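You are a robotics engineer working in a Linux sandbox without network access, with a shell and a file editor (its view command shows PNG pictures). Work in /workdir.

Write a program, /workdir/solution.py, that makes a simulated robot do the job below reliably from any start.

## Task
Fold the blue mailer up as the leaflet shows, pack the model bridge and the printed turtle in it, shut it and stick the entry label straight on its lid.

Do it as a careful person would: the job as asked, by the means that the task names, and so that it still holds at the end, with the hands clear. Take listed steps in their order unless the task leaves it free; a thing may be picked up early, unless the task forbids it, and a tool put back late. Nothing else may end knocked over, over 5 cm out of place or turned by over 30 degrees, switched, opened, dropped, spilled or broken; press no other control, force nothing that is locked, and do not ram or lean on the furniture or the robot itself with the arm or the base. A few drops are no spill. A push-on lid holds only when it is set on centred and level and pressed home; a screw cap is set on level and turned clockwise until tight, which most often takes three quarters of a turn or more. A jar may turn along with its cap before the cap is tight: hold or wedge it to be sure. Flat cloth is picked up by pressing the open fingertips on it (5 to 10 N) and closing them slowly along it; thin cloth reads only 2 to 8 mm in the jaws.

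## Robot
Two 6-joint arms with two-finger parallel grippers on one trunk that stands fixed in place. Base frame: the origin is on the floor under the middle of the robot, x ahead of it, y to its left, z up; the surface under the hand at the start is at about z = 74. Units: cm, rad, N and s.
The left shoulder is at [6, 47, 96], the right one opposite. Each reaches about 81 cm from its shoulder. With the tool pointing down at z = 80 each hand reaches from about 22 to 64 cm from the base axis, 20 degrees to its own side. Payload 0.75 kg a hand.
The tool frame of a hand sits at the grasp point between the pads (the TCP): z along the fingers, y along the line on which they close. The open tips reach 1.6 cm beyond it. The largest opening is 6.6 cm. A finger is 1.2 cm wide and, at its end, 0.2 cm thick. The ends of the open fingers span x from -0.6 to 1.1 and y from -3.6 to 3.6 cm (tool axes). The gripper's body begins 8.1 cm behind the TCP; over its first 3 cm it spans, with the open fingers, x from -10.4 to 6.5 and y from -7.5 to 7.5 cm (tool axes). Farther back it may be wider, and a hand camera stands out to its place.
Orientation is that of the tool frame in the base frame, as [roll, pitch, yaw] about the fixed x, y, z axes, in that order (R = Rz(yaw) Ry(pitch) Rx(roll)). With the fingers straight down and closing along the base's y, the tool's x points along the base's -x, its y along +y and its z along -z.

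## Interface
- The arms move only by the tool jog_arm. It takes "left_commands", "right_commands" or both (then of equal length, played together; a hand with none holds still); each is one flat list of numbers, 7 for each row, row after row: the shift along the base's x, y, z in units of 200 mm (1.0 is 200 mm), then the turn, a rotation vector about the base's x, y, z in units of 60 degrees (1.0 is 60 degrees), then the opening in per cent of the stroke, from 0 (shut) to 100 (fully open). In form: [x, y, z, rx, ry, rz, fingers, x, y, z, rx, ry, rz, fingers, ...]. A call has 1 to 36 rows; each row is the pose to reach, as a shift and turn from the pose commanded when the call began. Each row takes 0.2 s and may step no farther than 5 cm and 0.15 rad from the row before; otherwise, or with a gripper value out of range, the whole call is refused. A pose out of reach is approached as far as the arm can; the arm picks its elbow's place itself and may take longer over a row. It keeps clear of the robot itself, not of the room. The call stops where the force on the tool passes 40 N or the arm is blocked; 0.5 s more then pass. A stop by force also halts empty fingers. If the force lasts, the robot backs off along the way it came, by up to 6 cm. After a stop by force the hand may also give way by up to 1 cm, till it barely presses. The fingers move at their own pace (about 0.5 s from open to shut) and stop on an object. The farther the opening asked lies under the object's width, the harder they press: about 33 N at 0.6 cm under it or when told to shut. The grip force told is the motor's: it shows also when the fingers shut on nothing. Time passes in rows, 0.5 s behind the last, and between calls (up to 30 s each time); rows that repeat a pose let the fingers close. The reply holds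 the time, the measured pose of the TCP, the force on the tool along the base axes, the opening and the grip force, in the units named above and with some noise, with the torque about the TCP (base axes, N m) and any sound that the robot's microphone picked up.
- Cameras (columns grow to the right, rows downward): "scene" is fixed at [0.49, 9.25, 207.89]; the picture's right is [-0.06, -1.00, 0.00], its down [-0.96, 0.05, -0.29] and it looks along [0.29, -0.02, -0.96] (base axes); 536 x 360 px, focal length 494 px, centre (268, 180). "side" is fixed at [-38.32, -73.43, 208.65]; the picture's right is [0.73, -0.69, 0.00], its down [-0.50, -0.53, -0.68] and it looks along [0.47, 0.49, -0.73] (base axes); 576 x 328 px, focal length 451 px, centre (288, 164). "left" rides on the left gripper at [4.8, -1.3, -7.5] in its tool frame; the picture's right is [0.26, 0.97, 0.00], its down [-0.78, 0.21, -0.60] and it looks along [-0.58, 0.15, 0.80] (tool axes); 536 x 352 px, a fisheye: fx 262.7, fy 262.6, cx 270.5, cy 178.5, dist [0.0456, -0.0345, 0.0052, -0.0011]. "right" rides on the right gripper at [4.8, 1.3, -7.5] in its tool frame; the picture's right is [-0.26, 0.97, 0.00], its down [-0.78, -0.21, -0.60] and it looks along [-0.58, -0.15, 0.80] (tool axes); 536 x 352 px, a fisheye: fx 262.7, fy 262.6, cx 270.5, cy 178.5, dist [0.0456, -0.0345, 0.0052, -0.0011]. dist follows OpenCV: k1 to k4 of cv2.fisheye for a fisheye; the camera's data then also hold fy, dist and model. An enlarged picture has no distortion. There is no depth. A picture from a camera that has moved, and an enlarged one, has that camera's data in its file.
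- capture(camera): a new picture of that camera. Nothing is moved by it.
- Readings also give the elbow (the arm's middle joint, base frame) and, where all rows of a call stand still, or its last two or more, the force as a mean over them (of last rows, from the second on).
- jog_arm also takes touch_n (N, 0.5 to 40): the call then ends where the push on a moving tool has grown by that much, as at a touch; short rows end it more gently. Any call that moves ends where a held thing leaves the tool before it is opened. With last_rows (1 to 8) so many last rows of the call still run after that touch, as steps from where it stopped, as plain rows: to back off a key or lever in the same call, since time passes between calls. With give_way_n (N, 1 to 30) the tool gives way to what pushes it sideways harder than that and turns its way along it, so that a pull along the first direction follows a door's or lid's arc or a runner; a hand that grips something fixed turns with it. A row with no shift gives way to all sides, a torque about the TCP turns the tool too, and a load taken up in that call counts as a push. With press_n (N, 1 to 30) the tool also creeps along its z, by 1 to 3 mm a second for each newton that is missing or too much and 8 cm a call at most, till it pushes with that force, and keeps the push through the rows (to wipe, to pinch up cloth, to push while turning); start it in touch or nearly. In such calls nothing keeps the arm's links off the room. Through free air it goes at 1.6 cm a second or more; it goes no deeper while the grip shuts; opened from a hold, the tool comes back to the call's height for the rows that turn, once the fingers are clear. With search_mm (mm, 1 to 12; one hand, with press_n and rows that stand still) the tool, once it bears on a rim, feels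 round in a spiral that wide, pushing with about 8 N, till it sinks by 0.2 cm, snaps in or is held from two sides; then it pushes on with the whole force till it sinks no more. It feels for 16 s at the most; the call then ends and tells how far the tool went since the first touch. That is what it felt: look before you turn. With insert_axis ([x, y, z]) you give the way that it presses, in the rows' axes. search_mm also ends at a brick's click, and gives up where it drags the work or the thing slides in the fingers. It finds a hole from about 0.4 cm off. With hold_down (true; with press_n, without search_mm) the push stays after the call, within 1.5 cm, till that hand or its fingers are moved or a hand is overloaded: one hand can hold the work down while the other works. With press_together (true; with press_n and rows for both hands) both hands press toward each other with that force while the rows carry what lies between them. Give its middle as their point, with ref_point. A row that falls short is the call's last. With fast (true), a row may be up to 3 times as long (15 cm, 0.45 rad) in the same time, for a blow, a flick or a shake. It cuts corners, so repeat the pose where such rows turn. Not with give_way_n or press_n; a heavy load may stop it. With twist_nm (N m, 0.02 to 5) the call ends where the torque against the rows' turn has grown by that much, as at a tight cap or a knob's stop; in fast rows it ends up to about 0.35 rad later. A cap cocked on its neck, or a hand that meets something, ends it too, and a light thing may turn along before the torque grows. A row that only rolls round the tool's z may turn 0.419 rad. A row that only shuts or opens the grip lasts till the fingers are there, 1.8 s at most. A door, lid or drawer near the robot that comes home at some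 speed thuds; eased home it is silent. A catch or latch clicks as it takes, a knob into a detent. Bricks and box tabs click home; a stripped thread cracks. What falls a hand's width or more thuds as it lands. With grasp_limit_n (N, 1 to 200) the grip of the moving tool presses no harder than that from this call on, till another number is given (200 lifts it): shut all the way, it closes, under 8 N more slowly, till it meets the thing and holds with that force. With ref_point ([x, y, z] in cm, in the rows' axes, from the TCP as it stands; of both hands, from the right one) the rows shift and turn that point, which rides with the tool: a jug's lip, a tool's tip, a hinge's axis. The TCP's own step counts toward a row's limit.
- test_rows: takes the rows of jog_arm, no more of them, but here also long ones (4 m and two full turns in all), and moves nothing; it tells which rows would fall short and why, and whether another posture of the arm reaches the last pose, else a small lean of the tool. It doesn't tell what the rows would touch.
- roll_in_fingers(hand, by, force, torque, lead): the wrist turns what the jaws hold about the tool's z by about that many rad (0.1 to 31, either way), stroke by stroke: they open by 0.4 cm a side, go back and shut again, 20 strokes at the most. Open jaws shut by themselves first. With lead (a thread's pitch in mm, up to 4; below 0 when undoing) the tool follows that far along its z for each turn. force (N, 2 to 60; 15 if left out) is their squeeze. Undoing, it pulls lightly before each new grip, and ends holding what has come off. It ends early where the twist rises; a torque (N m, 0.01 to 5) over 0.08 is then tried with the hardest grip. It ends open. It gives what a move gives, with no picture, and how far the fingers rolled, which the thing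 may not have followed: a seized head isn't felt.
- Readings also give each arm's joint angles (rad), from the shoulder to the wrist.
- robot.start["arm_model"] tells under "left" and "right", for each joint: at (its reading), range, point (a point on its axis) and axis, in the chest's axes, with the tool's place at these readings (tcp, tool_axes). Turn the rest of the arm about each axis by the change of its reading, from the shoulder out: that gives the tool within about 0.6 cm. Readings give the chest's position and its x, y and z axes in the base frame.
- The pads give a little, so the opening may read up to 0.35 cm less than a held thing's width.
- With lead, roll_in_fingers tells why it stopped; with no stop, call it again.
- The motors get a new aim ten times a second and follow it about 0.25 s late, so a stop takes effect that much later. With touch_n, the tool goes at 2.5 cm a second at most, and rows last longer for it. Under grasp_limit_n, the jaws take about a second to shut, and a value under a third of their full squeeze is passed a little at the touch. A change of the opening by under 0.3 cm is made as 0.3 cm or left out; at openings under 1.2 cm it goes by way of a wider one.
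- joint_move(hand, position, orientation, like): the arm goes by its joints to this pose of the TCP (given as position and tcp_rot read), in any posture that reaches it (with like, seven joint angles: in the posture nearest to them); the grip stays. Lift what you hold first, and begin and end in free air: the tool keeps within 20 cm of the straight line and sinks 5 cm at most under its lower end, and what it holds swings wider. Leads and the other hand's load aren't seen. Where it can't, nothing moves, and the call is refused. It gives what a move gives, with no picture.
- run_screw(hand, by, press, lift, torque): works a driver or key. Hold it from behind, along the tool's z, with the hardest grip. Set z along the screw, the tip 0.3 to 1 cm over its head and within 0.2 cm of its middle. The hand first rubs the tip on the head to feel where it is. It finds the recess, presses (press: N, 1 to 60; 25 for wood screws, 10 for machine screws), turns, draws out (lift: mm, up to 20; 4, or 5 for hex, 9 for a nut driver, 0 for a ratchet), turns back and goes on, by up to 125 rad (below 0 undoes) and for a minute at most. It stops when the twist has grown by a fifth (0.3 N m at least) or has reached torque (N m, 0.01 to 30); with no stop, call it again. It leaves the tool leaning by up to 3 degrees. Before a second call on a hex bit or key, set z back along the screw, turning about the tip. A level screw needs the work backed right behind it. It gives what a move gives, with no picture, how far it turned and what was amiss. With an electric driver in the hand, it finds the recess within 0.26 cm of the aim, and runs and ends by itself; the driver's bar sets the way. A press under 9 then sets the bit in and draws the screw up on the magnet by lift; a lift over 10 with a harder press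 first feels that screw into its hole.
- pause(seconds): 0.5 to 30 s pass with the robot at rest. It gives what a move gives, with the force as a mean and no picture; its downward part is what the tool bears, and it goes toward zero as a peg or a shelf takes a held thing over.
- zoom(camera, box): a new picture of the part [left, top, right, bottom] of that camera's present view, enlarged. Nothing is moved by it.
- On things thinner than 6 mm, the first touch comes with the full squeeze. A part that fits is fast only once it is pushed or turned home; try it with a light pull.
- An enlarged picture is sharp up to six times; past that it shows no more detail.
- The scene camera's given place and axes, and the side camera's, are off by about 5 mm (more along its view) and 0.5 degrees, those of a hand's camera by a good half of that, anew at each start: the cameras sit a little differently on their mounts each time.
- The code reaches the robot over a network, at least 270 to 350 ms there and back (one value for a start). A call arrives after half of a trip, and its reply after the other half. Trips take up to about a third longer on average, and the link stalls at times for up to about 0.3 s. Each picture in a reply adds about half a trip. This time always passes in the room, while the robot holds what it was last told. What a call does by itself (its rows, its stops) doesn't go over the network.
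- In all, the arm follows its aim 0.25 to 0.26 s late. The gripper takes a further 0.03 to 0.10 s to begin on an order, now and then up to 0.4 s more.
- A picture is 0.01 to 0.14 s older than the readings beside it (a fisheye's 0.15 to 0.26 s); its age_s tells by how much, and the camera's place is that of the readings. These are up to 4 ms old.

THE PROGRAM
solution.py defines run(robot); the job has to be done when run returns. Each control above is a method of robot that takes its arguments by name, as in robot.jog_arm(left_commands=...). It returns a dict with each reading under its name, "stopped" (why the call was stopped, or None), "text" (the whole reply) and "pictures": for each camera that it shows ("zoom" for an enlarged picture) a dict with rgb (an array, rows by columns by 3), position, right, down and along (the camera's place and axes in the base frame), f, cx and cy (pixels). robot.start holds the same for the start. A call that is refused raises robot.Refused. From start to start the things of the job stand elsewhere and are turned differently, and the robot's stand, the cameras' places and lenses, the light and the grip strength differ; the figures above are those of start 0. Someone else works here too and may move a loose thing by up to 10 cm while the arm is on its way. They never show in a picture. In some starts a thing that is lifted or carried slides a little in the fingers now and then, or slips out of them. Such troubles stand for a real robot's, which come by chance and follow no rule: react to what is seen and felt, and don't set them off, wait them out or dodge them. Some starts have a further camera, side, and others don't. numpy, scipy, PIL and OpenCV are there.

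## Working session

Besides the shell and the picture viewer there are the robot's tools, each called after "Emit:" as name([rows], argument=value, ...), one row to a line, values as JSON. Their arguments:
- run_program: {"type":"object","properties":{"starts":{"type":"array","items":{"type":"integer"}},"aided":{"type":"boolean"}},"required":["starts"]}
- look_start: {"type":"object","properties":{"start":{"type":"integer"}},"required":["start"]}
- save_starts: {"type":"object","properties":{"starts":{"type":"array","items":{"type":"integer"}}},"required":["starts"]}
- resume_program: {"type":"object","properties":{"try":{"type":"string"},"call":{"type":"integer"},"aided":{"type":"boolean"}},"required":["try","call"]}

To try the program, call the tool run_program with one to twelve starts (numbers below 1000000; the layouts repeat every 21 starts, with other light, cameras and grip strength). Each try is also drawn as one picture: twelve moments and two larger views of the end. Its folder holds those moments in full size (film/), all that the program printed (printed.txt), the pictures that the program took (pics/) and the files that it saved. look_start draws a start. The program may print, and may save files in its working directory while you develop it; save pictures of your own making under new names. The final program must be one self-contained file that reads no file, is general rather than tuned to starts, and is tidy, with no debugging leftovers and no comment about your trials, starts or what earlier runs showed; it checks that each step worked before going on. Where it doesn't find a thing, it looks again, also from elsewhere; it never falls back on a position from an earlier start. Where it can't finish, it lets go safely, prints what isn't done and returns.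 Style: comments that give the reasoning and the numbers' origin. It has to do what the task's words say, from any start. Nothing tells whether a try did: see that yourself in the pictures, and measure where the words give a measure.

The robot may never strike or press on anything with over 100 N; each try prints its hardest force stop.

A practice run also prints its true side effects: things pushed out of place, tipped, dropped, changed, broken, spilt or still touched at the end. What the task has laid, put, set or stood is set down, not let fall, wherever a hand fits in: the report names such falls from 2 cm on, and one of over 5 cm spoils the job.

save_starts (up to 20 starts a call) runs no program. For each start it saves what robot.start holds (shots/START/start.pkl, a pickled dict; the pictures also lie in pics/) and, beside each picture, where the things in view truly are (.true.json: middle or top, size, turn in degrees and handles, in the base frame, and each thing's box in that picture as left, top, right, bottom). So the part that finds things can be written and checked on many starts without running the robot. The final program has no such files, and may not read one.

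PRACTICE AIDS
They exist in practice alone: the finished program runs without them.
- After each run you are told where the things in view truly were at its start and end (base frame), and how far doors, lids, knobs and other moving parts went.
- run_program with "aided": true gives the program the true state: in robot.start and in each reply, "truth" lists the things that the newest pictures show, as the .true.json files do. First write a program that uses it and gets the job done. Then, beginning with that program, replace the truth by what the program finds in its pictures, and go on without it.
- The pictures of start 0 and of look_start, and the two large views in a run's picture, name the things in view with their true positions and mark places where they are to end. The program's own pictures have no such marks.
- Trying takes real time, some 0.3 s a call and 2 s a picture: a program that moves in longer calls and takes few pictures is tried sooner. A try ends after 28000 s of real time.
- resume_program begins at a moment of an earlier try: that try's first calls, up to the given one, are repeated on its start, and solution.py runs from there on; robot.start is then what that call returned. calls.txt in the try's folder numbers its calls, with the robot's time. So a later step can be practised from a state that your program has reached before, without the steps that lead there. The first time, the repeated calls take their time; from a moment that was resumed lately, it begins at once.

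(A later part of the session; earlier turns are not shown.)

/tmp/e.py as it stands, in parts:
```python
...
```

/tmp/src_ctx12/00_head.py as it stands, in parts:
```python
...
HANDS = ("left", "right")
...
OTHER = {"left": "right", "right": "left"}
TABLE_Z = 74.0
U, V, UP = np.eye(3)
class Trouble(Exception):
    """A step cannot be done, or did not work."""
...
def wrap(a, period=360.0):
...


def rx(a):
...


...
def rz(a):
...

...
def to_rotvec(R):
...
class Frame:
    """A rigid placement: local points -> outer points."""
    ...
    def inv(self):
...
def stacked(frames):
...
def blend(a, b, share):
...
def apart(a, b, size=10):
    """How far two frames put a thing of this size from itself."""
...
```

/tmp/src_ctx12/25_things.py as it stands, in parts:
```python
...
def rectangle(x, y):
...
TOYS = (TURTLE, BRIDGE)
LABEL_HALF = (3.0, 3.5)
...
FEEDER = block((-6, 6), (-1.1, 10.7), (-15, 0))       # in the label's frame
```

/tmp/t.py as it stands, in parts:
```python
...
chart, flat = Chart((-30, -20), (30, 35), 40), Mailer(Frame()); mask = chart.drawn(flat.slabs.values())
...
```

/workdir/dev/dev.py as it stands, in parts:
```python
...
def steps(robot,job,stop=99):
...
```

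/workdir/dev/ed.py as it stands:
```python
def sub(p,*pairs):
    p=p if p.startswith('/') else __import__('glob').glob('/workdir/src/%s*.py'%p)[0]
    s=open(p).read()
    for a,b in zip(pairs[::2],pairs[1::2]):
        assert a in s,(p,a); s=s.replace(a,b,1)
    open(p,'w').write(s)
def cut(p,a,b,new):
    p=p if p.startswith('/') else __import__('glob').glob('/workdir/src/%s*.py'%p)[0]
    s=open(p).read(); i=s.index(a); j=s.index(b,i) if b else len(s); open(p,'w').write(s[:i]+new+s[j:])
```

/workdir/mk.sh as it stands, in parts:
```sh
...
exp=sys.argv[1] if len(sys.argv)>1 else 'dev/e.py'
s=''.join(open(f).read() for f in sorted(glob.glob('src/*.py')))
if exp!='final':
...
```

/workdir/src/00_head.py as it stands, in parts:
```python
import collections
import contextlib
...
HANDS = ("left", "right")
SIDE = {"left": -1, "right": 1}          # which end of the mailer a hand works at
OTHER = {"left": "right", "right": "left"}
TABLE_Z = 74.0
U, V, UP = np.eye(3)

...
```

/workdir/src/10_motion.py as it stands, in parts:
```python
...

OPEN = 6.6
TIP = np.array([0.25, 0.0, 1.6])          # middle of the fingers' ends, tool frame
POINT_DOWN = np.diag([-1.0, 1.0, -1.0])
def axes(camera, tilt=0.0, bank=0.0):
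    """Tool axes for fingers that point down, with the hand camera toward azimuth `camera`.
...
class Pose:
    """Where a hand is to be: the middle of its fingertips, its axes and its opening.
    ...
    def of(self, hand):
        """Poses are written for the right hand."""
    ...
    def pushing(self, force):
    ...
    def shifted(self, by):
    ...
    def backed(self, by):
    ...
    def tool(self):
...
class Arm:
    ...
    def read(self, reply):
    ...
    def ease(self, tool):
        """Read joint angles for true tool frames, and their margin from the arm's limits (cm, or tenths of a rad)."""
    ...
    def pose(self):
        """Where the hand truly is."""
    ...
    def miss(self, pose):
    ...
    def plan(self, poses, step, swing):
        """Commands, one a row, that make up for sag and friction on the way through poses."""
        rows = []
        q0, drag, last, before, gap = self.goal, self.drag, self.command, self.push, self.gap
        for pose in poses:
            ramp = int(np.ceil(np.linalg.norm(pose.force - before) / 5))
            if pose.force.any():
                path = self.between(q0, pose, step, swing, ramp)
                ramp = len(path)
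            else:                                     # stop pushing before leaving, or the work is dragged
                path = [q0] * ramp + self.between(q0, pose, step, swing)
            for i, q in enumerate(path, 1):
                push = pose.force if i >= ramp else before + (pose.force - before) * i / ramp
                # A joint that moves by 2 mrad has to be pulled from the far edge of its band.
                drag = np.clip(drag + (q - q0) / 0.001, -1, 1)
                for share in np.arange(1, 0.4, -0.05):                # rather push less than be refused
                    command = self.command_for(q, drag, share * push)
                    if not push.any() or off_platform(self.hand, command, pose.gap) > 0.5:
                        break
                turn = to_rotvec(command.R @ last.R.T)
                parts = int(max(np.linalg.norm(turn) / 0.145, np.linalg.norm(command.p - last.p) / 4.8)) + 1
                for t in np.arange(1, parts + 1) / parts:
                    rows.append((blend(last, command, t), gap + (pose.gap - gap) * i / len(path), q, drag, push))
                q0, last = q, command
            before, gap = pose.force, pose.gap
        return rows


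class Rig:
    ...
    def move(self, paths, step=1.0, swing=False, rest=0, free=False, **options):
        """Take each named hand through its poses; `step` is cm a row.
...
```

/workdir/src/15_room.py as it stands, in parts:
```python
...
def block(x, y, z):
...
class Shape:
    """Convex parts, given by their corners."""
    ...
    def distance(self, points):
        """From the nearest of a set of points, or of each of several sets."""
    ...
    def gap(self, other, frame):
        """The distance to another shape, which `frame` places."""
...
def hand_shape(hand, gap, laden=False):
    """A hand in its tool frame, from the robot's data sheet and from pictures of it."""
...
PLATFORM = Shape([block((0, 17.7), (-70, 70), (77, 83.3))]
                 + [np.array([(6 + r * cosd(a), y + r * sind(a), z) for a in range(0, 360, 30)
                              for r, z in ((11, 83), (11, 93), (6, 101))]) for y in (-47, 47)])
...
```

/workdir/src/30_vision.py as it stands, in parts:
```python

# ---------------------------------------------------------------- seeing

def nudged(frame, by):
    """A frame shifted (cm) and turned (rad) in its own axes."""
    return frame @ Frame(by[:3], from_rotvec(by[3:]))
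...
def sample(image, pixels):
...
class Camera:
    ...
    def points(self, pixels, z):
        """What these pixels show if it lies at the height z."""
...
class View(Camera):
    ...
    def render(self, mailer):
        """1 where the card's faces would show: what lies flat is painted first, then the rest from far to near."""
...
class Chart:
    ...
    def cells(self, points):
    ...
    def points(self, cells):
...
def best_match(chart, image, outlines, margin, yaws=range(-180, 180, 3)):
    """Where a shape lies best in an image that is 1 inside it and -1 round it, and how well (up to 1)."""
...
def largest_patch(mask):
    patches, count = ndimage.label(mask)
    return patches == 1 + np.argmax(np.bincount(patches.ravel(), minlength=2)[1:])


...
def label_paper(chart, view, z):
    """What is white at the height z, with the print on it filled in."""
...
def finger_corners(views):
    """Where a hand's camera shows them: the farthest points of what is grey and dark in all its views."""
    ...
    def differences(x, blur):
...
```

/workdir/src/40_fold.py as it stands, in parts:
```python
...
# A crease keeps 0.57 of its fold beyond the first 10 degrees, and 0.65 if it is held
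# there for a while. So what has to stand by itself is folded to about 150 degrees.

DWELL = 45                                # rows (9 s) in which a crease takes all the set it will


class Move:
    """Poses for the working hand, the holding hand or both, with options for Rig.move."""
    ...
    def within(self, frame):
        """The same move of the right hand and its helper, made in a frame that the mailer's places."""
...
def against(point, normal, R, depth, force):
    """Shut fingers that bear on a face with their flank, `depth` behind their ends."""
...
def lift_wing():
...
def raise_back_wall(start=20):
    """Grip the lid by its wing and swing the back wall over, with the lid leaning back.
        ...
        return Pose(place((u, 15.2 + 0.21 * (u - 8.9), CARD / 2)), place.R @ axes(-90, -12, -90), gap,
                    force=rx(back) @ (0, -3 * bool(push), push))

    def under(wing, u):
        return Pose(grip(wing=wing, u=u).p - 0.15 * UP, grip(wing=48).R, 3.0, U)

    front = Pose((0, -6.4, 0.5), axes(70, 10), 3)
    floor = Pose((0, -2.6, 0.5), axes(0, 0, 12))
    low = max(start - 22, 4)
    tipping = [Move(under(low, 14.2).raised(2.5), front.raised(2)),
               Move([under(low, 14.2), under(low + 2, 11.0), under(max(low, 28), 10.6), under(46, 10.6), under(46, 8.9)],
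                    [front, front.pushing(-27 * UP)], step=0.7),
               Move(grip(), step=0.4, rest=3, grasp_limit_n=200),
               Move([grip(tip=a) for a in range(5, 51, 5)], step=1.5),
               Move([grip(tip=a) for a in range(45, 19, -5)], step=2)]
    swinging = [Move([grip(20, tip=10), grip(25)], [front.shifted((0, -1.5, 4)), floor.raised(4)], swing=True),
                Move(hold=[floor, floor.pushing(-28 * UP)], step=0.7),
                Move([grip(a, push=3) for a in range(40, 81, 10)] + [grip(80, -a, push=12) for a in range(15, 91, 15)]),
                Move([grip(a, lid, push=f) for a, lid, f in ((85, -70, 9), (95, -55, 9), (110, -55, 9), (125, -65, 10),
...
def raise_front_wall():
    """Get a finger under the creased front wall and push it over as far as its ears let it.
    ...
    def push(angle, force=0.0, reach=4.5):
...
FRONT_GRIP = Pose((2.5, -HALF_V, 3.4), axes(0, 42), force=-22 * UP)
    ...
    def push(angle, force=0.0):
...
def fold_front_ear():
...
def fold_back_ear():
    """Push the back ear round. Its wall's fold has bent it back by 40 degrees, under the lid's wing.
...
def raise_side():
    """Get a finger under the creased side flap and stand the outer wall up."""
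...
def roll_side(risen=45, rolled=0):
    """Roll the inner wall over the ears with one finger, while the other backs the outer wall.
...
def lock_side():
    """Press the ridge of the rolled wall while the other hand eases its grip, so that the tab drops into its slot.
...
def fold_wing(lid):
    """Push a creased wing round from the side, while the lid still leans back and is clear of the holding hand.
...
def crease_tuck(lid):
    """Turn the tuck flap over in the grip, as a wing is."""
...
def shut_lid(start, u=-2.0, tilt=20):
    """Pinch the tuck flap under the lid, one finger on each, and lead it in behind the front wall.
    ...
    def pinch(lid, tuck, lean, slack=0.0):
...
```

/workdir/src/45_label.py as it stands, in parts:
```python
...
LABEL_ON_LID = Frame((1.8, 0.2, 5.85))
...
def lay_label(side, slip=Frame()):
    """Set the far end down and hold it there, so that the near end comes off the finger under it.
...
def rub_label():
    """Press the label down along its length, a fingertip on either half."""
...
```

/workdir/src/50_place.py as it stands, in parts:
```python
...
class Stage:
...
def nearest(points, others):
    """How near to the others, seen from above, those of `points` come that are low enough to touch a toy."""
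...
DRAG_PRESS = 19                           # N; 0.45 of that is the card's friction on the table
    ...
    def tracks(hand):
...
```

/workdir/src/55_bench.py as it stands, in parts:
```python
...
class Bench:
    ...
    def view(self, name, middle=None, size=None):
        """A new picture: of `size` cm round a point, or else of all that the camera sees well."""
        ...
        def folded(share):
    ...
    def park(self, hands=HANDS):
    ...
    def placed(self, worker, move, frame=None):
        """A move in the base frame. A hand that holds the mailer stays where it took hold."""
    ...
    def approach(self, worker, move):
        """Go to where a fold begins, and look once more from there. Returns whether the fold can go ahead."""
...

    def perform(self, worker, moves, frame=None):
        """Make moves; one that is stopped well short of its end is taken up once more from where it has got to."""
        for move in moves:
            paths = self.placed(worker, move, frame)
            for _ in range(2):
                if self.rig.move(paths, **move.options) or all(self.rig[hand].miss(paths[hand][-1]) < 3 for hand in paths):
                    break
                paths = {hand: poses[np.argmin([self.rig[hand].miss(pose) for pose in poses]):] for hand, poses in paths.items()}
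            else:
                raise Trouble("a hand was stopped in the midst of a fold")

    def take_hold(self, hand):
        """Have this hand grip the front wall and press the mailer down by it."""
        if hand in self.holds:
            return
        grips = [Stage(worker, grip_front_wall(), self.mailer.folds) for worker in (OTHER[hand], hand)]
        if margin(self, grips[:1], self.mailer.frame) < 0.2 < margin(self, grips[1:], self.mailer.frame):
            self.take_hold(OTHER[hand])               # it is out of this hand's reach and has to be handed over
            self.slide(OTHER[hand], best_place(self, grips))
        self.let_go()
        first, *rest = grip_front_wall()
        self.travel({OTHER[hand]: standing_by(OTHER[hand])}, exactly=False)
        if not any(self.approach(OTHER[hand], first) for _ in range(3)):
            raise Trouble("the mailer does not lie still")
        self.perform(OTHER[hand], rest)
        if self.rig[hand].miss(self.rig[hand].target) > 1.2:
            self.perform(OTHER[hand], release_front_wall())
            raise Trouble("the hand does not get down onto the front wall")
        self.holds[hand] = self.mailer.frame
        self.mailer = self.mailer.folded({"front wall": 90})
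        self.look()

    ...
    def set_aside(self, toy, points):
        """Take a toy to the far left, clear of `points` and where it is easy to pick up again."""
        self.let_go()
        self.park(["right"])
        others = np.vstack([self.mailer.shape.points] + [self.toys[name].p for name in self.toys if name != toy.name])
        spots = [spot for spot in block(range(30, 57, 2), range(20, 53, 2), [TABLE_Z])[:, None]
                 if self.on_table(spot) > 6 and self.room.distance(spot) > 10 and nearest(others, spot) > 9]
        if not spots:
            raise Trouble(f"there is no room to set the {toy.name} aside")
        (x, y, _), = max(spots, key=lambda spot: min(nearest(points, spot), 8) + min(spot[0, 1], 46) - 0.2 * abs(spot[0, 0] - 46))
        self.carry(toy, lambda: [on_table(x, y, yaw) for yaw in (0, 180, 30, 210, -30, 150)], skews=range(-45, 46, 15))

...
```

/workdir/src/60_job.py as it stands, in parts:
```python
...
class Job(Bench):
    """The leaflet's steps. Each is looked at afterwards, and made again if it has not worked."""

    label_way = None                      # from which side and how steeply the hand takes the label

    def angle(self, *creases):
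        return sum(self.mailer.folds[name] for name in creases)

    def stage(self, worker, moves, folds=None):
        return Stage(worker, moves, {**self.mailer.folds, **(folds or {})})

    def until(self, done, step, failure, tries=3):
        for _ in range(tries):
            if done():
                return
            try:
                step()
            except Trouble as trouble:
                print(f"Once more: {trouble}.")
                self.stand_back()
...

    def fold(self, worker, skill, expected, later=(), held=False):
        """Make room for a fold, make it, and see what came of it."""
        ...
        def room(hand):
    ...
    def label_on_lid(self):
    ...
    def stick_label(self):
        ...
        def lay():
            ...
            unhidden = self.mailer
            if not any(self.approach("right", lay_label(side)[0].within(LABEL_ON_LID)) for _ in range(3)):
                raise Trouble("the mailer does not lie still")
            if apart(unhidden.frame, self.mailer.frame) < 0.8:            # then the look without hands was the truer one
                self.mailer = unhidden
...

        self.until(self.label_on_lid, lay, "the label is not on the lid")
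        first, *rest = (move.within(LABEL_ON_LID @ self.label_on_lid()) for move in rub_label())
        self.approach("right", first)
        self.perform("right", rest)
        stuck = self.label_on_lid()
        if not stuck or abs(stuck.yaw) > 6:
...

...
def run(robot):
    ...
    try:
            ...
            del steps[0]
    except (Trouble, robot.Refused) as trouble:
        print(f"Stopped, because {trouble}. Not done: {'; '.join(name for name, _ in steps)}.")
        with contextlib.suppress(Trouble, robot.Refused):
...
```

```bash
cd /workdir && cat > /tmp/tidy.py <<'E'
import glob,collections
exec(open('dev/ed.py').read())
NEW=r'''
@10:138
        margins = [self.upper + self.fore - 0.7 - far, far - 15, 10 * (stops - 0.06), 10 * (q[..., 4] - 0.1)]
        return q, np.min(margins, axis=0)
@10:321
                catching_up = [(blend(self[hand].command, command, t), *rest) for t in (0.35, 0.7, 1)]
                plans[hand] = catching_up + rows[int(row[1]):]
@15:114
            ways += [[first, *aside, *last, goal]
                     for last in ([b], [goal.backed(5)], [b.shifted(beside), goal.shifted(beside)])
@30:27
        f, cx, cy = (picture[key] for key in ("f", "cx", "cy"))
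        self.lens = np.array([[f, 0, cx - 0.5], [0, f, cy - 0.5], [0, 0, 1]])     # indices count from a pixel's middle
@30:108
        beyond = (self.blue[rows, columns] - 0.05) / np.linalg.norm(slope, axis=1)
        pixels = np.c_[columns, rows] + out * beyond[:, None]
@30:131
        width = 2 * round(margin * self.scale) + 1
        return cv2.dilate(image, cv2.getStructuringElement(cv2.MORPH_ELLIPSE, (width, width)))
@30:198
    image = label_paper(chart, view, 0) - ground
    place, match = best_match(chart, image, [rectangle(*LABEL_HALF)], 0.8, range(-40, 41))
@30:210
        ahead, behind = (sample(dark, chart.cells(place(s * block((-4, 0, 4), (5, 7), [0])))).mean() for s in (1, -1))
@30:237
    unlike = [np.maximum(np.ptp(view.rgb, axis=2) / view.level, view.light - 0.45) for view in views]
    beside = np.sort(unlike, axis=0)[-2]
@30:255
    inward, outward = (cv2.distanceTransform(part, cv2.DIST_L2, 0) for part in (mask, 1 - mask))
    beyond = (outward - inward) / chart.scale
@30:257
    by_hand = [[view for view in views if view.name == hand] for hand in HANDS]
    corners = [(own[0], finger_corners(own)) for own in by_hand]
@30:312
            fine = view.render(guess) * known - blue
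            coarse = cv2.resize(fine, None, fx=shrink, fy=shrink, interpolation=cv2.INTER_AREA)
@30:332
        nudges = np.diag(levers) * blur / 2
        slopes = np.array([(differences(x + d, blur) - differences(x - d, blur)) / blur for d in nudges])
@40:88
               Move([under(*at) for at in ((low, 14.2), (low + 2, 11.0), (max(low, 28), 10.6), (46, 10.6), (46, 8.9))],
@40:96
@40:97
                Move([grip(back, lid, push=force) for back, lid, force in over], rest=DWELL),
@40:119
            Move([push(8, reach=4.7)] + [push(a, min(a / 4, 4 + a / 20)) for a in range(20, 141, 10)],
                 step=0.8, rest=DWELL),
@40:172
        R = axes(np.interp(angle, [90, 140], [0, -42]), np.interp(angle, [0, 100], [44, 31]))
        return against(point, normal, R, 0.4, force)
@40:340
        # Once the crease resists in full, the finger slides down the lid; sliding up, it would tip the box over.
        below = np.interp(lid, [-50, -30, 22, 30], [2.0, 1.0, 1.45, 1.6])
@40:341
        force = (0, -3, np.interp(lid, [-35, -15], [0, -3]))
@40:342
        return Pose(ridge - rx(max(lid, 0)) @ UP * below, R, OPEN, V, force)
@40:349
        force = (0, np.interp(tuck, [60, 98, 120], [0, 4, 2]), -3)
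        return Pose(on_flap, rx(lean) @ axes(0, tilt), min(gap + slack, OPEN), -V, force)
@40:356
            Move([pinch(31, 54, -22), pinch(37, 66, -15, 0.7), pinch(43, 82, -5, 0.7), pinch(47, 98, 5, 0.3)],
                 step=0.5),
@45:53
            Move([pose for dab in dabs for pose in (dab.raised(1), dab, *2 * [dab.pushing(-9 * UP)], dab.raised(1))]),
@50:15
        self.tools = {hand: stacked([blend(a.tool, b.tool, share)
                                     for a, b in zip(own, own[1:] + own[-1:]) for share in (0, 0.5)])
@50:21
        # Each hand's pose that comes nearest to the platform; its command lies about 1 mm a newton beyond it.
@50:22
        lows = {pose: (points + 0.1 * pose.force - 21 * UP)[:, 1:].max(1).min() for pose, points in bulk.items()}
@50:77
    """Frames, under 1 cm apart, by which the mailer slides to `goal`, clear of the room and in its holder's reach.
@50:162
        if all(hand_shape("left", 1).gap(hand_shape("right", 1), left.tool.inv() @ right.tool) > 2
               for left, right in zip(*pair)):
@50:164
    if spare == 1.0:                                  # a tight place: less to spare, and more ways to turn the hands
@55:85
        under_label = block((-3, 3), (-3.5, 3.5), (-6, 0))
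        self.room = Shape([*PLATFORM.parts, self.leaflet, self.label(FEEDER), self.label(under_label)])
@55:108
            return before.folded({name: (1 - share) * before.folds[name] + share * expected[name] for name in expected})
@55:112
        loose = [name for name in guess.showing
                 if name in expected or abs(guess.folds[name]) > 4 and name not in self.locked]
@55:191
                through = self.rig.move(paths, **move.options)
                misses = {hand: [self.rig[hand].miss(pose) for pose in poses] for hand, poses in paths.items()}
                if through or all(own[-1] < 3 for own in misses.values()):
@55:193
                paths = {hand: poses[np.argmin(misses[hand]):] for hand, poses in paths.items()}
@55:283
            self.rig.move({hand: [track[0].raised(0), track[0].pushing(-DRAG_PRESS * UP)]
                           for hand, track in tracks.items()})
@55:295
        # Raised, for only a press that begins with a way down overcomes the joints' friction afterwards.
        grip = FRONT_GRIP.raised(0.25).of(hand)
@55:318
        (x, y, _), = max(spots, key=worth)
@55:364
            planned = self.toys[toy.name]
            take = grip.placed(Frame(lying.p, rz(wrap(lying.yaw - planned.yaw, 180)) @ planned.R))
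@60:52
                      {"back wall": 88, "lid": -52, "front wall": 15, wing: 20,
                       "left back ear": -45, "right back ear": -45})
@60:60
        raised = {"front wall": 85, "left front ear": -12, "right front ear": -12}
@60:61
        self.until(lambda: self.angle("front wall") > 60, lambda: self.fold(hand, raise_front_wall, raised),
@60:75
            self.until(lambda: self.angle(outer) > 30,
                       lambda: self.fold(hand, raise_side, {outer: 45}, [rolling], True),
@60:93
        raising = self.stage(hand, raise_side())
        rolling = self.stage(hand, roll_side() + righting + lock_side(), {outer: 45})
@60:133
                   lambda: self.fold(hand, lambda: fold_wing(self.angle("lid")),
                                     {name: 91, "lid": self.angle("lid") - 5}, held=True),
@60:137
        creased = {"tuck flap": 56, "lid": -45}
        self.until(lambda: self.angle("tuck flap") > 42,
@60:138
                   lambda: self.fold("right", lambda: crease_tuck(self.angle("lid")), creased, held=True),
@60:146
            spare = min(1.2, stage.ease(self.rig, self.label), room.distance(points) - 0.4, points.min(0)[2] - TABLE_Z,
@60:169
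                self.park(["right"])                  # the left hand stays to look: from above, a lid ajar seems shut
@60:200
            if apart(unhidden.frame, self.mailer.frame) < 0.8:        # then the look without hands was the truer one
@60:221
        down = [Pose(toy.place.p + z * UP, axes(turn), toy.width)
                for toy, turn in zip(TOYS, (-90, 180)) for z in (0.5, 8)]
@60:229
                *((f"fold the {hand} side wall", functools.partial(self.side_wall, hand)) for hand in HANDS[::-1]),
'''
R=collections.defaultdict(dict)
for b in NEW.split('\n@')[1:]:
    h,*ls=b.rstrip('\n').split('\n'); f,n=h.split(':'); R[f][int(n)]=ls
for f in R:
    p=glob.glob('src/%s*'%f)[0]; L=open(p).read().split('\n')
    open(p,'w').write('\n'.join(x for i,l in enumerate(L,1) for x in R[f].get(i,[l])))
sub('30','    patches, count = ndimage.label(mask)\n','    patches = ndimage.label(mask)[0]\n',
 "# ---------------------------------------------------------------- seeing\n","""# ---------------------------------------------------------------- seeing
# There is no depth, but each thing has its own colour and a known height. A true find matches
# its outline by 0.7 or more, or less where hands or the picture's edge hide some of it.
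""")
sub('40','    low = max(start - 22, 4)\n','''    low = max(start - 22, 4)
    over = [(85, -70, 9), (95, -55, 9), (110, -55, 9), (125, -65, 10), (140, -80, 14), (152, -92, 22), (165, -102, 24)]
''','''is folded to about 150 degrees.
''','''is folded to about 150 degrees.
# Fingertips follow the panels' arcs; the hands lean so as to clear the card, the table and
# each other. A wall's crease takes 0.45 N m, and a holding hand presses hard enough for the
# table's friction to bear that.
''')
sub('55','''        """Take a toy to the far left, clear of `points` and where it is easy to pick up again."""
''','''        """Take a toy to the far left, clear of `points` and in the middle of the left arm's reach."""
        def worth(spot):
            return min(nearest(points, spot), 8) + min(spot[0, 1], 46) - 0.2 * abs(spot[0, 0] - 46)

''')
sub('00','import collections','''"""Fold the blue mailer, pack the bridge and the turtle in it, shut it and stick the label on.

The program keeps a model of the mailer (its place and the angle of every crease) and fits it to
pictures before and after each fold. The flat blank first serves as a target from which the arms'
and cameras' errors are learnt. One hand then folds while the other holds the card down, and a
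fold that has not come out as it should is made again.

Lengths are in cm, forces in N and angles in degrees, but for the joints, which are in rad.
"""
import collections''','TABLE_Z = 74.0\n','TABLE_Z = 74.0                            # as the task gives it\n',
'SIDE = {"left": -1, "right": 1}          #','SIDE = {"left": -1, "right": 1}           #')
sub('10','OPEN = 6.6\n','OPEN = 6.6                                # the largest opening\n',
'''                turn = to_rotvec(command.R @ last.R.T)
''','''                turn = to_rotvec(command.R @ last.R.T)                # a row may go 0.15 rad and 5 cm at most
''')
sub('60','''    """The leaflet's steps. Each is looked at afterwards, and made again if it has not worked."""
''','''    """The leaflet's steps. Each is looked at afterwards, and made again if it has not worked.

    The angles expected are those to which the creases spring back; those asked for are what the next step needs.
    """
''','''    def until(self, done, step, failure, tries=3):
''','''    def until(self, done, step, failure, tries=3):
        """Make a step until it is seen to be done."""
''','''        first, *rest = (move.within(LABEL_ON_LID @ self.label_on_lid()) for move in rub_label())
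        self.approach("right", first)
        self.perform("right", rest)
''','''        lying = LABEL_ON_LID @ (self.label_on_lid() or Frame())
        first, *rest = (move.within(lying) for move in rub_label())
        self.come_to("right", first)
        self.perform("right", rest)
''','''            if not any(self.approach("right", lay_label(side)[0].within(LABEL_ON_LID)) for _ in range(3)):
                raise Trouble("the mailer does not lie still")
''','''            self.come_to("right", lay_label(side)[0].within(LABEL_ON_LID))
''','''    except (Trouble, robot.Refused) as trouble:
''','''    except Exception as trouble:                      # whatever has gone wrong, the hands have to let go
''')
sub('55','''        if not any(self.approach(OTHER[hand], first) for _ in range(3)):
            raise Trouble("the mailer does not lie still")
''','''        self.come_to(OTHER[hand], first)
''','''    def perform(self''','''    def come_to(self, worker, move):
        """The same, but the hands follow a mailer that is moved meanwhile."""
        if not any(self.approach(worker, move) for _ in range(3)):
            raise Trouble("the mailer does not lie still")

    def perform(self''')
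for p in sorted(glob.glob('src/*.py')):
    s=open(p).read().strip('\n')+'\n'; open(p,'w').write(s if '00_' in p else '\n\n'+s)
E
python3 /tmp/tidy.py && ./mk.sh final && awk 'length>120 {print substr(FILENAME,5,2)":"FNR":"$0}' src/*.py; cat dryall.sh; cat > /tmp/same.py <<'E'
import glob,numpy as np
def load(d):
    g={}; exec(''.join(open(f).read() for f in sorted(glob.glob(d+'/*.py'))),g); return g
A,B=load('bak115'),load('src')
for c in 'lift_wing() raise_back_wall() raise_front_wall() fold_back_ear() fold_front_ear() shut_lid(-55) shut_lid(3) rub_label() roll_side() lock_side()'.split():
    o=[]
    for g in (A,B):
        M=eval(c,g); st=g['Stage']('left',M)
        o.append((np.concatenate([np.r_[p.p,p.R.ravel(),p.gap,p.force] for m in M for p in m.work+m.hold]+[p.p for p in st.nearest.values()]),[m.options for m in M]))
    print(c,np.allclose(o[0][0],o[1][0]),o[0][1]==o[1][1],end='; ')
E
python3 /tmp/same.py; ls dev | tr '\n' ' '
```

```text
#!/bin/bash
cd /workdir; export OMP_NUM_THREADS=1
L=${@:-$(seq 0 20)}
[ -z "$SHOW" ] && echo $L | tr ' ' '\n' | xargs -P 2 -I{} sh -c 'python3 dev/dry.py {} > /tmp/dry_{}.txt 2>&1'
for s in $L; do f=/tmp/dry_$s.txt; echo "$s: d$(grep -c ' drag' $f) s$(grep -c '  slide' $f) c$(grep -c carried $f) r$(grep -c 'Once more' $f) $(tail -1 $f | cut -c1-200 | sed 's/== 14: /OK /') $(grep 'Once more' $f | head -1 | cut -c18-)"; done
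lift_wing() True True; raise_back_wall() True True; raise_front_wall() True True; fold_back_ear() True True; fold_front_ear() True True; shut_lid(-55) True True; shut_lid(3) True True; rub_label() True True; roll_side() True True; lock_side() True True; ang.py cal.py calfit.py calfit2.py clear.py dat.py des.py dev.py dev_old.py dry.py dry_more.py e.py e_back.py e_back2.py e_chain.py e_data.py e_ears.py e_label.py e_lid.py e_overfold.py e_press.py e_roll.py e_side.py ed.py kin.py lay.pkl lay.py lib0.py play.py reg.py rep.py st.py stiff.py t_cal.py t_cal2.py t_cal3.py t_cal4.py t_cal5.py t_cal6.py t_find.py t_lab.py t_lay.py t_leaf.py t_probe.py t_probe2.py t_reg.py util.py x.py 
```

```bash
cd /workdir && ./dryall.sh 2 5 9 12 && ./mk.sh
```

```text
2: d2 s4 c4 r0 OK call 501, 1067 s sim, 52 real 
5: d3 s9 c4 r0 OK call 586, 1251 s sim, 112 real 
9: d3 s5 c4 r0 OK call 521, 1081 s sim, 61 real 
12: d2 s4 c2 r0 OK call 489, 1034 s sim, 54 real 
```

Emit:
run_program(starts=[96,97,98,106,107,108,109,110,112,113,114,115], aided=true)

```text
start 96: the program ran to its end; ended at 1251 s after 554 calls; force stops 0; side effects: none; picture: runs/116_start96/film.png
truly, at the start (base frame, cm): blue mailer middle [38.9, 7.0, 74.1], turned -106.0 degrees; model bridge middle [53.2, 34.7, 74.9], turned 105.0 degrees; blue mailer inside top [39.3, 6.9, 74.3], turned -106.0 degrees; printed turtle middle [43.7, 44.1, 74.8], turned 39.0 degrees; entry label middle [61.0, -20.6, 81.5], turned -99.0 degrees; blue mailer right outer wall middle [35.6, -4.2, 74.1], turned to -0.0 degrees (shut 90.0, open 0.0); blue mailer right wall top middle [34.7, -7.3, 74.1], turned to -0.0 degrees (shut 90.0, open 0.0); blue mailer right front ear middle [28.9, -1.0, 74.1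], turned to -0.0 degrees (shut 90.0, open 0.0); blue mailer right inner wall middle [33.9, -10.3, 74.1], turned to -0.0 degrees (shut 90.0, open 0.0); blue mailer right back ear middle [43.0, -5.1, 74.1], turned to 0.0 degrees (shut 90.0, open 0.0); blue mailer front wall middle [31.7, 9.1, 74.1], turned to 0.0 degrees (shut 90.0, open 0.0); blue mailer back wall middle [46.1, 4.9, 74.1], turned to -0.0 degrees (shut 90.0, open 0.0); blue mailer right lid wing middle [50.4, -6.5, 74.1], turned to 0.0 degrees (shut 90.0, open 0.0); blue mailer left inner wall middle [43.9, 24.3, 74.1], turned to -0.0 degrees (shut 90.0, open 0.0); blue mailer lid middle [53.2, 2.8, 74.1], turned to -0.0 degrees (shut 90.0, open 0.0); blue mailer left wall top middle [43.1, 21.3, 74.1], turned to -0.0 degrees (shut 90.0, open 0.0)
truly, at the end (base frame, cm): blue mailer middle [37.7, -5.7, 74.1], turned -91.0 degrees; model bridge middle [38.0, -3.0, 75.2], turned -91.0 degrees; blue mailer inside top [38.1, -5.7, 74.3], turned -91.0 degrees; printed turtle middle [37.1, -9.3, 75.1], turned 178.0 degrees; entry label middle [37.6, -7.5, 79.8], turned -91.0 degrees; blue mailer right wall top middle [37.7, -14.3, 79.9], turned to 89.0 degrees (shut 90.0, open 0.0); blue mailer right front ear middle [35.0, -14.2, 76.9], turned to 89.4 degrees (shut 90.0, open 0.0); blue mailer right outer wall middle [37.6, -14.6, 77.0], turned to 89.5 degrees (shut 90.0, open 0.0); blue mailer right inner wall middle [37.7, -13.9, 77.1], turned to 90.3 degrees (shut 90.0, open 0.0); blue mailer right lid wing middle [37.8, -13.4, 77.6], turned to 91.3 degrees (shut 90.0, open 0.0); blue mailer right back ear middle [40.2, -14.3, 76.8], turned to 89.4 degrees (shut 90.0, open 0.0)
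truly, parts that move: blue mailer right outer wall turns from 90 (shut) to 0 (open) degrees: -0 at the start, -0 to 90.5 on the way, 89.5 at the end; blue mailer right wall top turns from 90 (shut) to 0 (open) degrees: -0 at the start, -0.1 to 91 on the way, 89 at the end; blue mailer right front ear turns from 90 (shut) to 0 (open) degrees: -0 at the start, -27.8 to 157.9 on the way, 89.4 at the end; blue mailer right inner wall turns from 90 (shut) to 0 (open) degrees: -0 at the start, -0 to 130.4 on the way, 90.3 at the end; blue mailer right back ear turns from 90 (shut) to 0 (open) degrees: 0 at the start, -76.8 to 163.7 on the way, 89.4 at the end; blue mailer front wall turns from 90 (shut) to 0 (open) degrees: 0 at the start, 0 to 148.5 on the way, 89.1 at the end; blue mailer back wall turns from 90 (shut) to 0 (open) degrees: -0 at the start, -0 to 160.9 on the way, 91.3 at the end; blue mailer right lid wing turns from 90 (shut) to 0 (open) degrees: 0 at the start, -7.1 to 153.4 on the way, 91.3 at the end

start 97: the program ran to its end; ended at 1217 s after 508 calls; force stops 0; side effects: none; picture: runs/116_start97/film.png
truly, at the start (base frame, cm): blue mailer middle [29.8, -9.0, 74.1], turned -75.0 degrees; model bridge middle [44.5, 15.3, 74.9], turned 132.0 degrees; blue mailer inside top [30.2, -8.9, 74.3], turned -75.0 degrees; printed turtle middle [46.8, 26.4, 74.8], turned -13.0 degrees; entry label middle [47.8, -35.9, 81.5], turned -108.0 degrees; blue mailer left back ear middle [34.2, 3.0, 74.1], turned to 0.0 degrees (shut 90.0, open 0.0); blue mailer left inner wall middle [25.2, 8.3, 74.1], turned to -0.0 degrees (shut 90.0, open 0.0); blue mailer left wall top middle [26.0, 5.4, 74.1], turned to -0.0 degrees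 (shut 90.0, open 0.0); blue mailer left lid wing middle [41.7, 4.2, 74.1], turned to 0.0 degrees (shut 90.0, open 0.0); blue mailer left outer wall middle [26.8, 2.3, 74.1], turned to -0.0 degrees (shut 90.0, open 0.0); blue mailer left front ear middle [20.0, -0.8, 74.1], turned to -0.0 degrees (shut 90.0, open 0.0); blue mailer back wall middle [37.1, -7.1, 74.1], turned to -0.0 degrees (shut 90.0, open 0.0); blue mailer lid middle [44.2, -5.2, 74.1], turned to -0.0 degrees (shut 90.0, open 0.0); blue mailer tuck flap middle [50.9, -3.4, 74.1], turned to -0.0 degrees (shut 90.0, open 0.0); blue mailer front wall middle [22.6, -10.9, 74.1], turned to 0.0 degrees (shut 90.0, open 0.0); blue mailer right front ear middle [25.4, -21.1, 74.1], turned to -0.0 degrees (shut 90.0, open 0.0)
truly, at the end (base frame, cm): blue mailer middle [39.4, -4.4, 74.1], turned -91.0 degrees; model bridge middle [39.7, -1.9, 75.2], turned 90.0 degrees; blue mailer inside top [39.8, -4.4, 74.3], turned -91.0 degrees; printed turtle middle [39.2, -8.1, 75.1], turned -179.0 degrees; entry label middle [38.8, -6.5, 79.8], turned -91.0 degrees; label feeder middle [52.4, -37.4, 77.7], turned -108.0 degrees; blue mailer right wall top middle [39.3, -12.9, 79.9], turned to 89.4 degrees (shut 90.0, open 0.0); blue mailer right front ear middle [36.7, -12.9, 76.9], turned to 89.4 degrees (shut 90.0, open 0.0); blue mailer right outer wall middle [39.3, -13.2, 77.0], turned to 89.5 degrees (shut 90.0, open 0.0); blue mailer right inner wall middle [39.3, -12.5, 77.1], turned to 89.8 degrees (shut 90.0, open 0.0); blue mailer right lid wing middle [39.5, -12.1, 77.6], turned to 90.5 degrees (shut 90.0, open 0.0); blue mailer right back ear middle [41.9, -12.9, 76.8], turned to 89.4 degrees (shut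 90.0, open 0.0)
truly, parts that move: blue mailer left back ear turns from 90 (shut) to 0 (open) degrees: 0 at the start, -77.8 to 157.5 on the way, 89.4 at the end; blue mailer left inner wall turns from 90 (shut) to 0 (open) degrees: -0 at the start, -0 to 134.7 on the way, 89.3 at the end; blue mailer left wall top turns from 90 (shut) to 0 (open) degrees: -0 at the start, -0.1 to 91.4 on the way, 89.9 at the end; blue mailer left lid wing turns from 90 (shut) to 0 (open) degrees: 0 at the start, 0 to 151.6 on the way, 90.2 at the end; blue mailer left outer wall turns from 90 (shut) to 0 (open) degrees: -0 at the start, -0 to 90.5 on the way, 89.5 at the end; blue mailer left front ear turns from 90 (shut) to 0 (open) degrees: -0 at the start, -27.8 to 156.5 on the way, 89.4 at the end; blue mailer back wall turns from 90 (shut) to 0 (open) degrees: -0 at the start, -0 to 160.8 on the way, 91.3 at the end; blue mailer lid turns from 90 (shut) to 0 (open) degrees: -0 at the start, -98.8 to 91.5 on the way, 91.5 at the end

start 98: the program ran to its end; ended at 1377 s after 575 calls; force stops 0; side effects: none; picture: runs/116_start98/film.png
truly, at the start (base frame, cm): blue mailer middle [37.8, 12.0, 74.1], turned -172.0 degrees; model bridge middle [35.0, 44.9, 74.9], turned 100.0 degrees; blue mailer inside top [37.9, 11.6, 74.3], turned -172.0 degrees; printed turtle middle [24.5, 37.9, 74.8], turned -34.0 degrees; entry label middle [35.6, -25.5, 81.5], turned -111.0 degrees; blue mailer right lid wing middle [30.2, -4.0, 74.1], turned to 0.0 degrees (shut 90.0, open 0.0); blue mailer right back ear middle [28.4, 3.3, 74.1], turned to 0.0 degrees (shut 90.0, open 0.0); blue mailer lid middle [39.9, -2.7, 74.1], turned to -0.0 degrees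 (shut 90.0, open 0.0); blue mailer back wall middle [38.9, 4.6, 74.1], turned to -0.0 degrees (shut 90.0, open 0.0); blue mailer right outer wall middle [26.2, 10.4, 74.1], turned to -0.0 degrees (shut 90.0, open 0.0); blue mailer right wall top middle [23.1, 10.0, 74.1], turned to -0.0 degrees (shut 90.0, open 0.0); blue mailer right inner wall middle [20.0, 9.6, 74.1], turned to -0.0 degrees (shut 90.0, open 0.0); blue mailer tuck flap middle [40.8, -9.6, 74.1], turned to -0.0 degrees (shut 90.0, open 0.0); blue mailer right front ear middle [26.4, 17.9, 74.1], turned to -0.0 degrees (shut 90.0, open 0.0); blue mailer left lid wing middle [49.5, -1.3, 74.1], turned to 0.0 degrees (shut 90.0, open 0.0); blue mailer left back ear middle [49.2, 6.2, 74.1], turned to 0.0 degrees (shut 90.0, open 0.0)
truly, at the end (base frame, cm): blue mailer middle [39.5, -4.3, 74.1], turned -89.0 degrees; model bridge middle [38.7, -1.2, 75.2], turned -86.0 degrees; blue mailer inside top [39.9, -4.3, 74.3], turned -89.0 degrees; printed turtle middle [39.0, -7.8, 75.1], turned -180.0 degrees; entry label middle [39.3, -6.4, 79.8], turned -90.0 degrees; label feeder middle [40.0, -27.3, 77.7], turned -111.0 degrees; blue mailer right wall top middle [39.7, -12.8, 79.9], turned to 90.3 degrees (shut 90.0, open 0.0); blue mailer right front ear middle [37.0, -12.9, 76.9], turned to 89.4 degrees (shut 90.0, open 0.0); blue mailer right outer wall middle [39.7, -13.2, 77.0], turned to 89.5 degrees (shut 90.0, open 0.0); blue mailer right inner wall middle [39.7, -12.5, 77.1], turned to 89.0 degrees (shut 90.0, open 0.0); blue mailer right lid wing middle [39.8, -12.0, 77.6], turned to 90.5 degrees (shut 90.0, open 0.0)
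truly, parts that move: blue mailer right lid wing turns from 90 (shut) to 0 (open) degrees: 0 at the start, -7 to 152 on the way, 90.5 at the end; blue mailer right back ear turns from 90 (shut) to 0 (open) degrees: 0 at the start, -76.6 to 155.7 on the way, 89.4 at the end; blue mailer lid turns from 90 (shut) to 0 (open) degrees: -0 at the start, -99.6 to 91.5 on the way, 91.5 at the end; blue mailer back wall turns from 90 (shut) to 0 (open) degrees: -0 at the start, -0.1 to 160.9 on the way, 91.3 at the end; blue mailer right outer wall turns from 90 (shut) to 0 (open) degrees: -0 at the start, -0 to 90.5 on the way, 89.5 at the end; blue mailer right wall top turns from 90 (shut) to 0 (open) degrees: -0 at the start, -0.2 to 91.7 on the way, 90.3 at the end; blue mailer right inner wall turns from 90 (shut) to 0 (open) degrees: -0 at the start, -0 to 110 on the way, 89 at the end; blue mailer tuck flap turns from 90 (shut) to 0 (open) degrees: -0 at the start, -0 to 124 on the way, 88 at the end

start 106: the program ran to its end; ended at 1420 s after 608 calls; force stops 0; side effects: none; picture: runs/116_start106/film.png
truly, at the start (base frame, cm): blue mailer middle [43.6, 2.9, 74.1], turned 15.0 degrees; model bridge middle [54.3, 33.3, 74.9], turned -18.0 degrees; blue mailer inside top [43.5, 3.3, 74.3], turned 15.0 degrees; printed turtle middle [37.1, 40.2, 74.8], turned -168.0 degrees; entry label middle [49.6, -11.8, 81.5], turned -110.0 degrees; blue mailer left front ear middle [35.3, -6.8, 74.1], turned to -0.0 degrees (shut 90.0, open 0.0); blue mailer left outer wall middle [32.3, 0.0, 74.1], turned to -0.0 degrees (shut 90.0, open 0.0); blue mailer left wall top middle [29.2, -0.8, 74.1], turned to -0.0 degrees (shut 90.0, open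 0.0); blue mailer left inner wall middle [26.2, -1.6, 74.1], turned to -0.0 degrees (shut 90.0, open 0.0); blue mailer front wall middle [45.5, -4.3, 74.1], turned to 0.0 degrees (shut 90.0, open 0.0); blue mailer left back ear middle [31.6, 7.4, 74.1], turned to 0.0 degrees (shut 90.0, open 0.0); label feeder middle [54.1, -13.4, 77.7], turned -110.0 degrees; blue mailer back wall middle [41.7, 10.2, 74.1], turned to -0.0 degrees (shut 90.0, open 0.0); blue mailer left lid wing middle [30.5, 14.8, 74.1], turned to 0.0 degrees (shut 90.0, open 0.0); blue mailer right front ear middle [55.6, -1.5, 74.1], turned to -0.0 degrees (shut 90.0, open 0.0); blue mailer right outer wall middle [54.9, 5.9, 74.1], turned to -0.0 degrees (shut 90.0, open 0.0)
truly, at the end (base frame, cm): blue mailer middle [37.3, 1.3, 74.1], turned -99.0 degrees; model bridge middle [37.7, 3.8, 75.2], turned 81.0 degrees; blue mailer inside top [37.7, 1.2, 74.3], turned -99.0 degrees; printed turtle middle [36.4, -2.9, 75.1], turned 175.0 degrees; entry label middle [37.1, -0.5, 79.8], turned -100.0 degrees
truly, parts that move: blue mailer left front ear turns from 90 (shut) to 0 (open) degrees: -0 at the start, -13 to 158.4 on the way, 89.4 at the end; blue mailer left outer wall turns from 90 (shut) to 0 (open) degrees: -0 at the start, -0.1 to 90.6 on the way, 89.5 at the end; blue mailer left wall top turns from 90 (shut) to 0 (open) degrees: -0 at the start, -0.1 to 94.9 on the way, 92.4 at the end; blue mailer left inner wall turns from 90 (shut) to 0 (open) degrees: -0 at the start, -0 to 133.6 on the way, 86.9 at the end; blue mailer front wall turns from 90 (shut) to 0 (open) degrees: 0 at the start, 0 to 142.7 on the way, 89.2 at the end; blue mailer left back ear turns from 90 (shut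) to 0 (open) degrees: 0 at the start, -77.3 to 154.8 on the way, 89.4 at the end; blue mailer back wall turns from 90 (shut) to 0 (open) degrees: -0 at the start, -0 to 160.6 on the way, 91.2 at the end; blue mailer left lid wing turns from 90 (shut) to 0 (open) degrees: 0 at the start, 0 to 151.5 on the way, 89.9 at the end

start 107: the program ran to its end; ended at 1259 s after 548 calls; force stops 0; side effects: none; picture: runs/116_start107/film.png
truly, at the start (base frame, cm): blue mailer middle [39.9, -11.1, 74.1], turned -96.0 degrees; model bridge middle [57.7, 14.9, 74.9], turned -53.0 degrees; blue mailer inside top [40.3, -11.1, 74.3], turned -96.0 degrees; printed turtle middle [26.2, 13.3, 74.8], turned -51.0 degrees; entry label middle [46.4, -38.0, 81.5], turned -69.0 degrees; blue mailer right outer wall middle [38.6, -22.7, 74.1], turned to -0.0 degrees (shut 90.0, open 0.0); blue mailer right front ear middle [31.5, -20.7, 74.1], turned to -0.0 degrees (shut 90.0, open 0.0); blue mailer left inner wall middle [41.9, 6.8, 74.1], turned to -0.0 degrees (shut 90.0, open 0.0); blue mailer right wall top middle [38.3, -25.9, 74.1], turned to -0.0 degrees (shut 90.0, open 0.0); blue mailer left wall top middle [41.6, 3.7, 74.1], turned to -0.0 degrees (shut 90.0, open 0.0); blue mailer left front ear middle [33.8, 0.2, 74.1], turned to -0.0 degrees (shut 90.0, open 0.0); blue mailer right inner wall middle [37.9, -29.0, 74.1], turned to -0.0 degrees (shut 90.0, open 0.0); blue mailer right back ear middle [46.1, -22.3, 74.1], turned to 0.0 degrees (shut 90.0, open 0.0); blue mailer left outer wall middle [41.2, 0.5, 74.1], turned to -0.0 degrees (shut 90.0, open 0.0); blue mailer front wall middle [32.5, -10.3, 74.1], turned to 0.0 degrees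 (shut 90.0, open 0.0); blue mailer back wall middle [47.4, -11.9, 74.1], turned to -0.0 degrees (shut 90.0, open 0.0)
truly, at the end (base frame, cm): blue mailer middle [38.6, -1.5, 74.1], turned -98.0 degrees; model bridge middle [39.3, 1.2, 75.2], turned -99.0 degrees; blue mailer inside top [39.0, -1.6, 74.3], turned -98.0 degrees; printed turtle middle [37.4, -5.3, 75.1], turned 170.0 degrees; entry label middle [38.0, -3.2, 79.8], turned -97.0 degrees; label feeder middle [50.9, -36.3, 77.7], turned -69.0 degrees
truly, parts that move: blue mailer right outer wall turns from 90 (shut) to 0 (open) degrees: -0 at the start, -0 to 90.5 on the way, 89.5 at the end; blue mailer right front ear turns from 90 (shut) to 0 (open) degrees: -0 at the start, -26.3 to 155.2 on the way, 89.4 at the end; blue mailer left inner wall turns from 90 (shut) to 0 (open) degrees: -0 at the start, -0 to 110.9 on the way, 87.2 at the end; blue mailer right wall top turns from 90 (shut) to 0 (open) degrees: -0 at the start, -0.2 to 93 on the way, 90.9 at the end; blue mailer left wall top turns from 90 (shut) to 0 (open) degrees: -0 at the start, -1.3 to 98.5 on the way, 92.1 at the end; blue mailer left front ear turns from 90 (shut) to 0 (open) degrees: -0 at the start, -26.3 to 159.2 on the way, 89.4 at the end; blue mailer right inner wall turns from 90 (shut) to 0 (open) degrees: -0 at the start, -0 to 110.4 on the way, 88.3 at the end; blue mailer right back ear turns from 90 (shut) to 0 (open) degrees: 0 at the start, -76.3 to 156.9 on the way, 89.4 at the end

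start 108: the program ran to its end; ended at 1442 s after 630 calls; force stops 0; side effects: none; picture: runs/116_start108/film.png
truly, at the start (base frame, cm): blue mailer middle [35.5, 7.8, 74.1], turned -142.0 degrees; model bridge middle [29.6, 33.8, 74.9], turned -147.0 degrees; blue mailer inside top [35.7, 7.5, 74.3], turned -142.0 degrees; printed turtle middle [44.0, 40.8, 74.8], turned 110.0 degrees; entry label middle [37.4, -26.1, 81.5], turned -115.0 degrees; blue mailer left front ear middle [39.1, 20.1, 74.1], turned to -0.0 degrees (shut 90.0, open 0.0); blue mailer front wall middle [30.8, 13.6, 74.1], turned to 0.0 degrees (shut 90.0, open 0.0); blue mailer left wall top middle [47.1, 17.0, 74.1], turned to -0.0 degrees (shut 90.0, open 0.0); blue mailer left outer wall middle [44.6, 15.1, 74.1], turned to -0.0 degrees (shut 90.0, open 0.0); blue mailer left inner wall middle [49.5, 19.0, 74.1], turned to -0.0 degrees (shut 90.0, open 0.0); blue mailer right back ear middle [31.8, -4.5, 74.1], turned to 0.0 degrees (shut 90.0, open 0.0); blue mailer right outer wall middle [26.3, 0.5, 74.1], turned to -0.0 degrees (shut 90.0, open 0.0); blue mailer right wall top middle [23.8, -1.5, 74.1], turned to -0.0 degrees (shut 90.0, open 0.0); blue mailer right inner wall middle [21.4, -3.4, 74.1], turned to -0.0 degrees (shut 90.0, open 0.0); blue mailer right lid wing middle [37.0, -9.9, 74.1], turned to 0.0 degrees (shut 90.0, open 0.0); blue mailer right front ear middle [22.7, 7.0, 74.1], turned to -0.0 degrees (shut 90.0, open 0.0)
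truly, at the end (base frame, cm): blue mailer middle [42.0, 0.5, 74.1], turned -92.0 degrees; model bridge middle [42.2, 3.5, 75.2], turned 86.0 degrees; blue mailer inside top [42.4, 0.5, 74.3], turned -92.0 degrees; printed turtle middle [41.5, -3.2, 75.1], turned 176.0 degrees; entry label middle [41.7, -1.5, 79.8], turned -93.0 degrees; label feeder middle [41.7, -28.2, 77.7], turned -115.0 degrees
truly, parts that move: blue mailer left front ear turns from 90 (shut) to 0 (open) degrees: -0 at the start, -27.8 to 159 on the way, 89.4 at the end; blue mailer front wall turns from 90 (shut) to 0 (open) degrees: 0 at the start, 0 to 148.5 on the way, 89.2 at the end; blue mailer left wall top turns from 90 (shut) to 0 (open) degrees: -0 at the start, -0.1 to 98.5 on the way, 94.3 at the end; blue mailer left outer wall turns from 90 (shut) to 0 (open) degrees: -0 at the start, -0 to 90.4 on the way, 89.5 at the end; blue mailer left inner wall turns from 90 (shut) to 0 (open) degrees: -0 at the start, -0 to 98.9 on the way, 84.9 at the end; blue mailer right back ear turns from 90 (shut) to 0 (open) degrees: 0 at the start, -77.9 to 159.1 on the way, 89.4 at the end; blue mailer right outer wall turns from 90 (shut) to 0 (open) degrees: -0 at the start, -0 to 90.5 on the way, 89.5 at the end; blue mailer right wall top turns from 90 (shut) to 0 (open) degrees: -0 at the start, -0.2 to 92.4 on the way, 90.8 at the end

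start 109: the program ran to its end; ended at 1335 s after 566 calls; force stops 0; side effects: none; picture: runs/116_start109/film.png
truly, at the start (base frame, cm): blue mailer middle [45.4, 3.9, 74.1], turned 81.0 degrees; model bridge middle [53.3, 28.5, 74.9], turned 171.0 degrees; blue mailer inside top [45.1, 4.0, 74.3], turned 81.0 degrees; printed turtle middle [45.9, 39.2, 74.8], turned 91.0 degrees; entry label middle [47.4, -31.0, 81.5], turned -101.0 degrees; blue mailer right back ear middle [39.9, 15.5, 74.1], turned to 0.0 degrees (shut 90.0, open 0.0); blue mailer right lid wing middle [32.4, 15.9, 74.1], turned to 0.0 degrees (shut 90.0, open 0.0); blue mailer right wall top middle [47.8, 18.6, 74.1], turned to -0.0 degrees (shut 90.0, open 0.0); blue mailer right outer wall middle [47.3, 15.5, 74.1], turned to -0.0 degrees (shut 90.0, open 0.0); blue mailer right inner wall middle [48.3, 21.7, 74.1], turned to -0.0 degrees (shut 90.0, open 0.0); blue mailer back wall middle [38.0, 5.1, 74.1], turned to -0.0 degrees (shut 90.0, open 0.0); blue mailer lid middle [30.8, 6.3, 74.1], turned to -0.0 degrees (shut 90.0, open 0.0); blue mailer left back ear middle [36.5, -5.3, 74.1], turned to 0.0 degrees (shut 90.0, open 0.0); blue mailer left lid wing middle [29.3, -3.3, 74.1], turned to 0.0 degrees (shut 90.0, open 0.0); blue mailer left wall top middle [43.1, -10.8, 74.1], turned to -0.0 degrees (shut 90.0, open 0.0); blue mailer left inner wall middle [42.6, -13.8, 74.1], turned to -0.0 degrees (shut 90.0, open 0.0)
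truly, at the end (base frame, cm): blue mailer middle [39.8, -4.9, 74.1], turned -90.0 degrees; model bridge middle [39.9, -2.0, 75.2], turned -88.0 degrees; blue mailer inside top [40.2, -4.9, 74.3], turned -90.0 degrees; printed turtle middle [39.4, -8.5, 75.1], turned -180.0 degrees; entry label middle [39.8, -6.8, 79.8], turned -90.0 degrees; label feeder middle [52.1, -31.9, 77.7], turned -101.0 degrees; blue mailer right wall top middle [39.9, -13.4, 79.8], turned to 91.5 degrees (shut 90.0, open 0.0); blue mailer right front ear middle [37.2, -13.4, 76.9], turned to 89.4 degrees (shut 90.0, open 0.0); blue mailer right outer wall middle [39.9, -13.8, 77.0], turned to 89.5 degrees (shut 90.0, open 0.0); blue mailer right inner wall middle [39.9, -13.0, 77.1], turned to 87.7 degrees (shut 90.0, open 0.0); blue mailer right lid wing middle [40.0, -12.5, 77.6], turned to 91.6 degrees (shut 90.0, open 0.0); blue mailer right back ear middle [42.5, -13.4, 76.8], turned to 89.4 degrees (shut 90.0, open 0.0)
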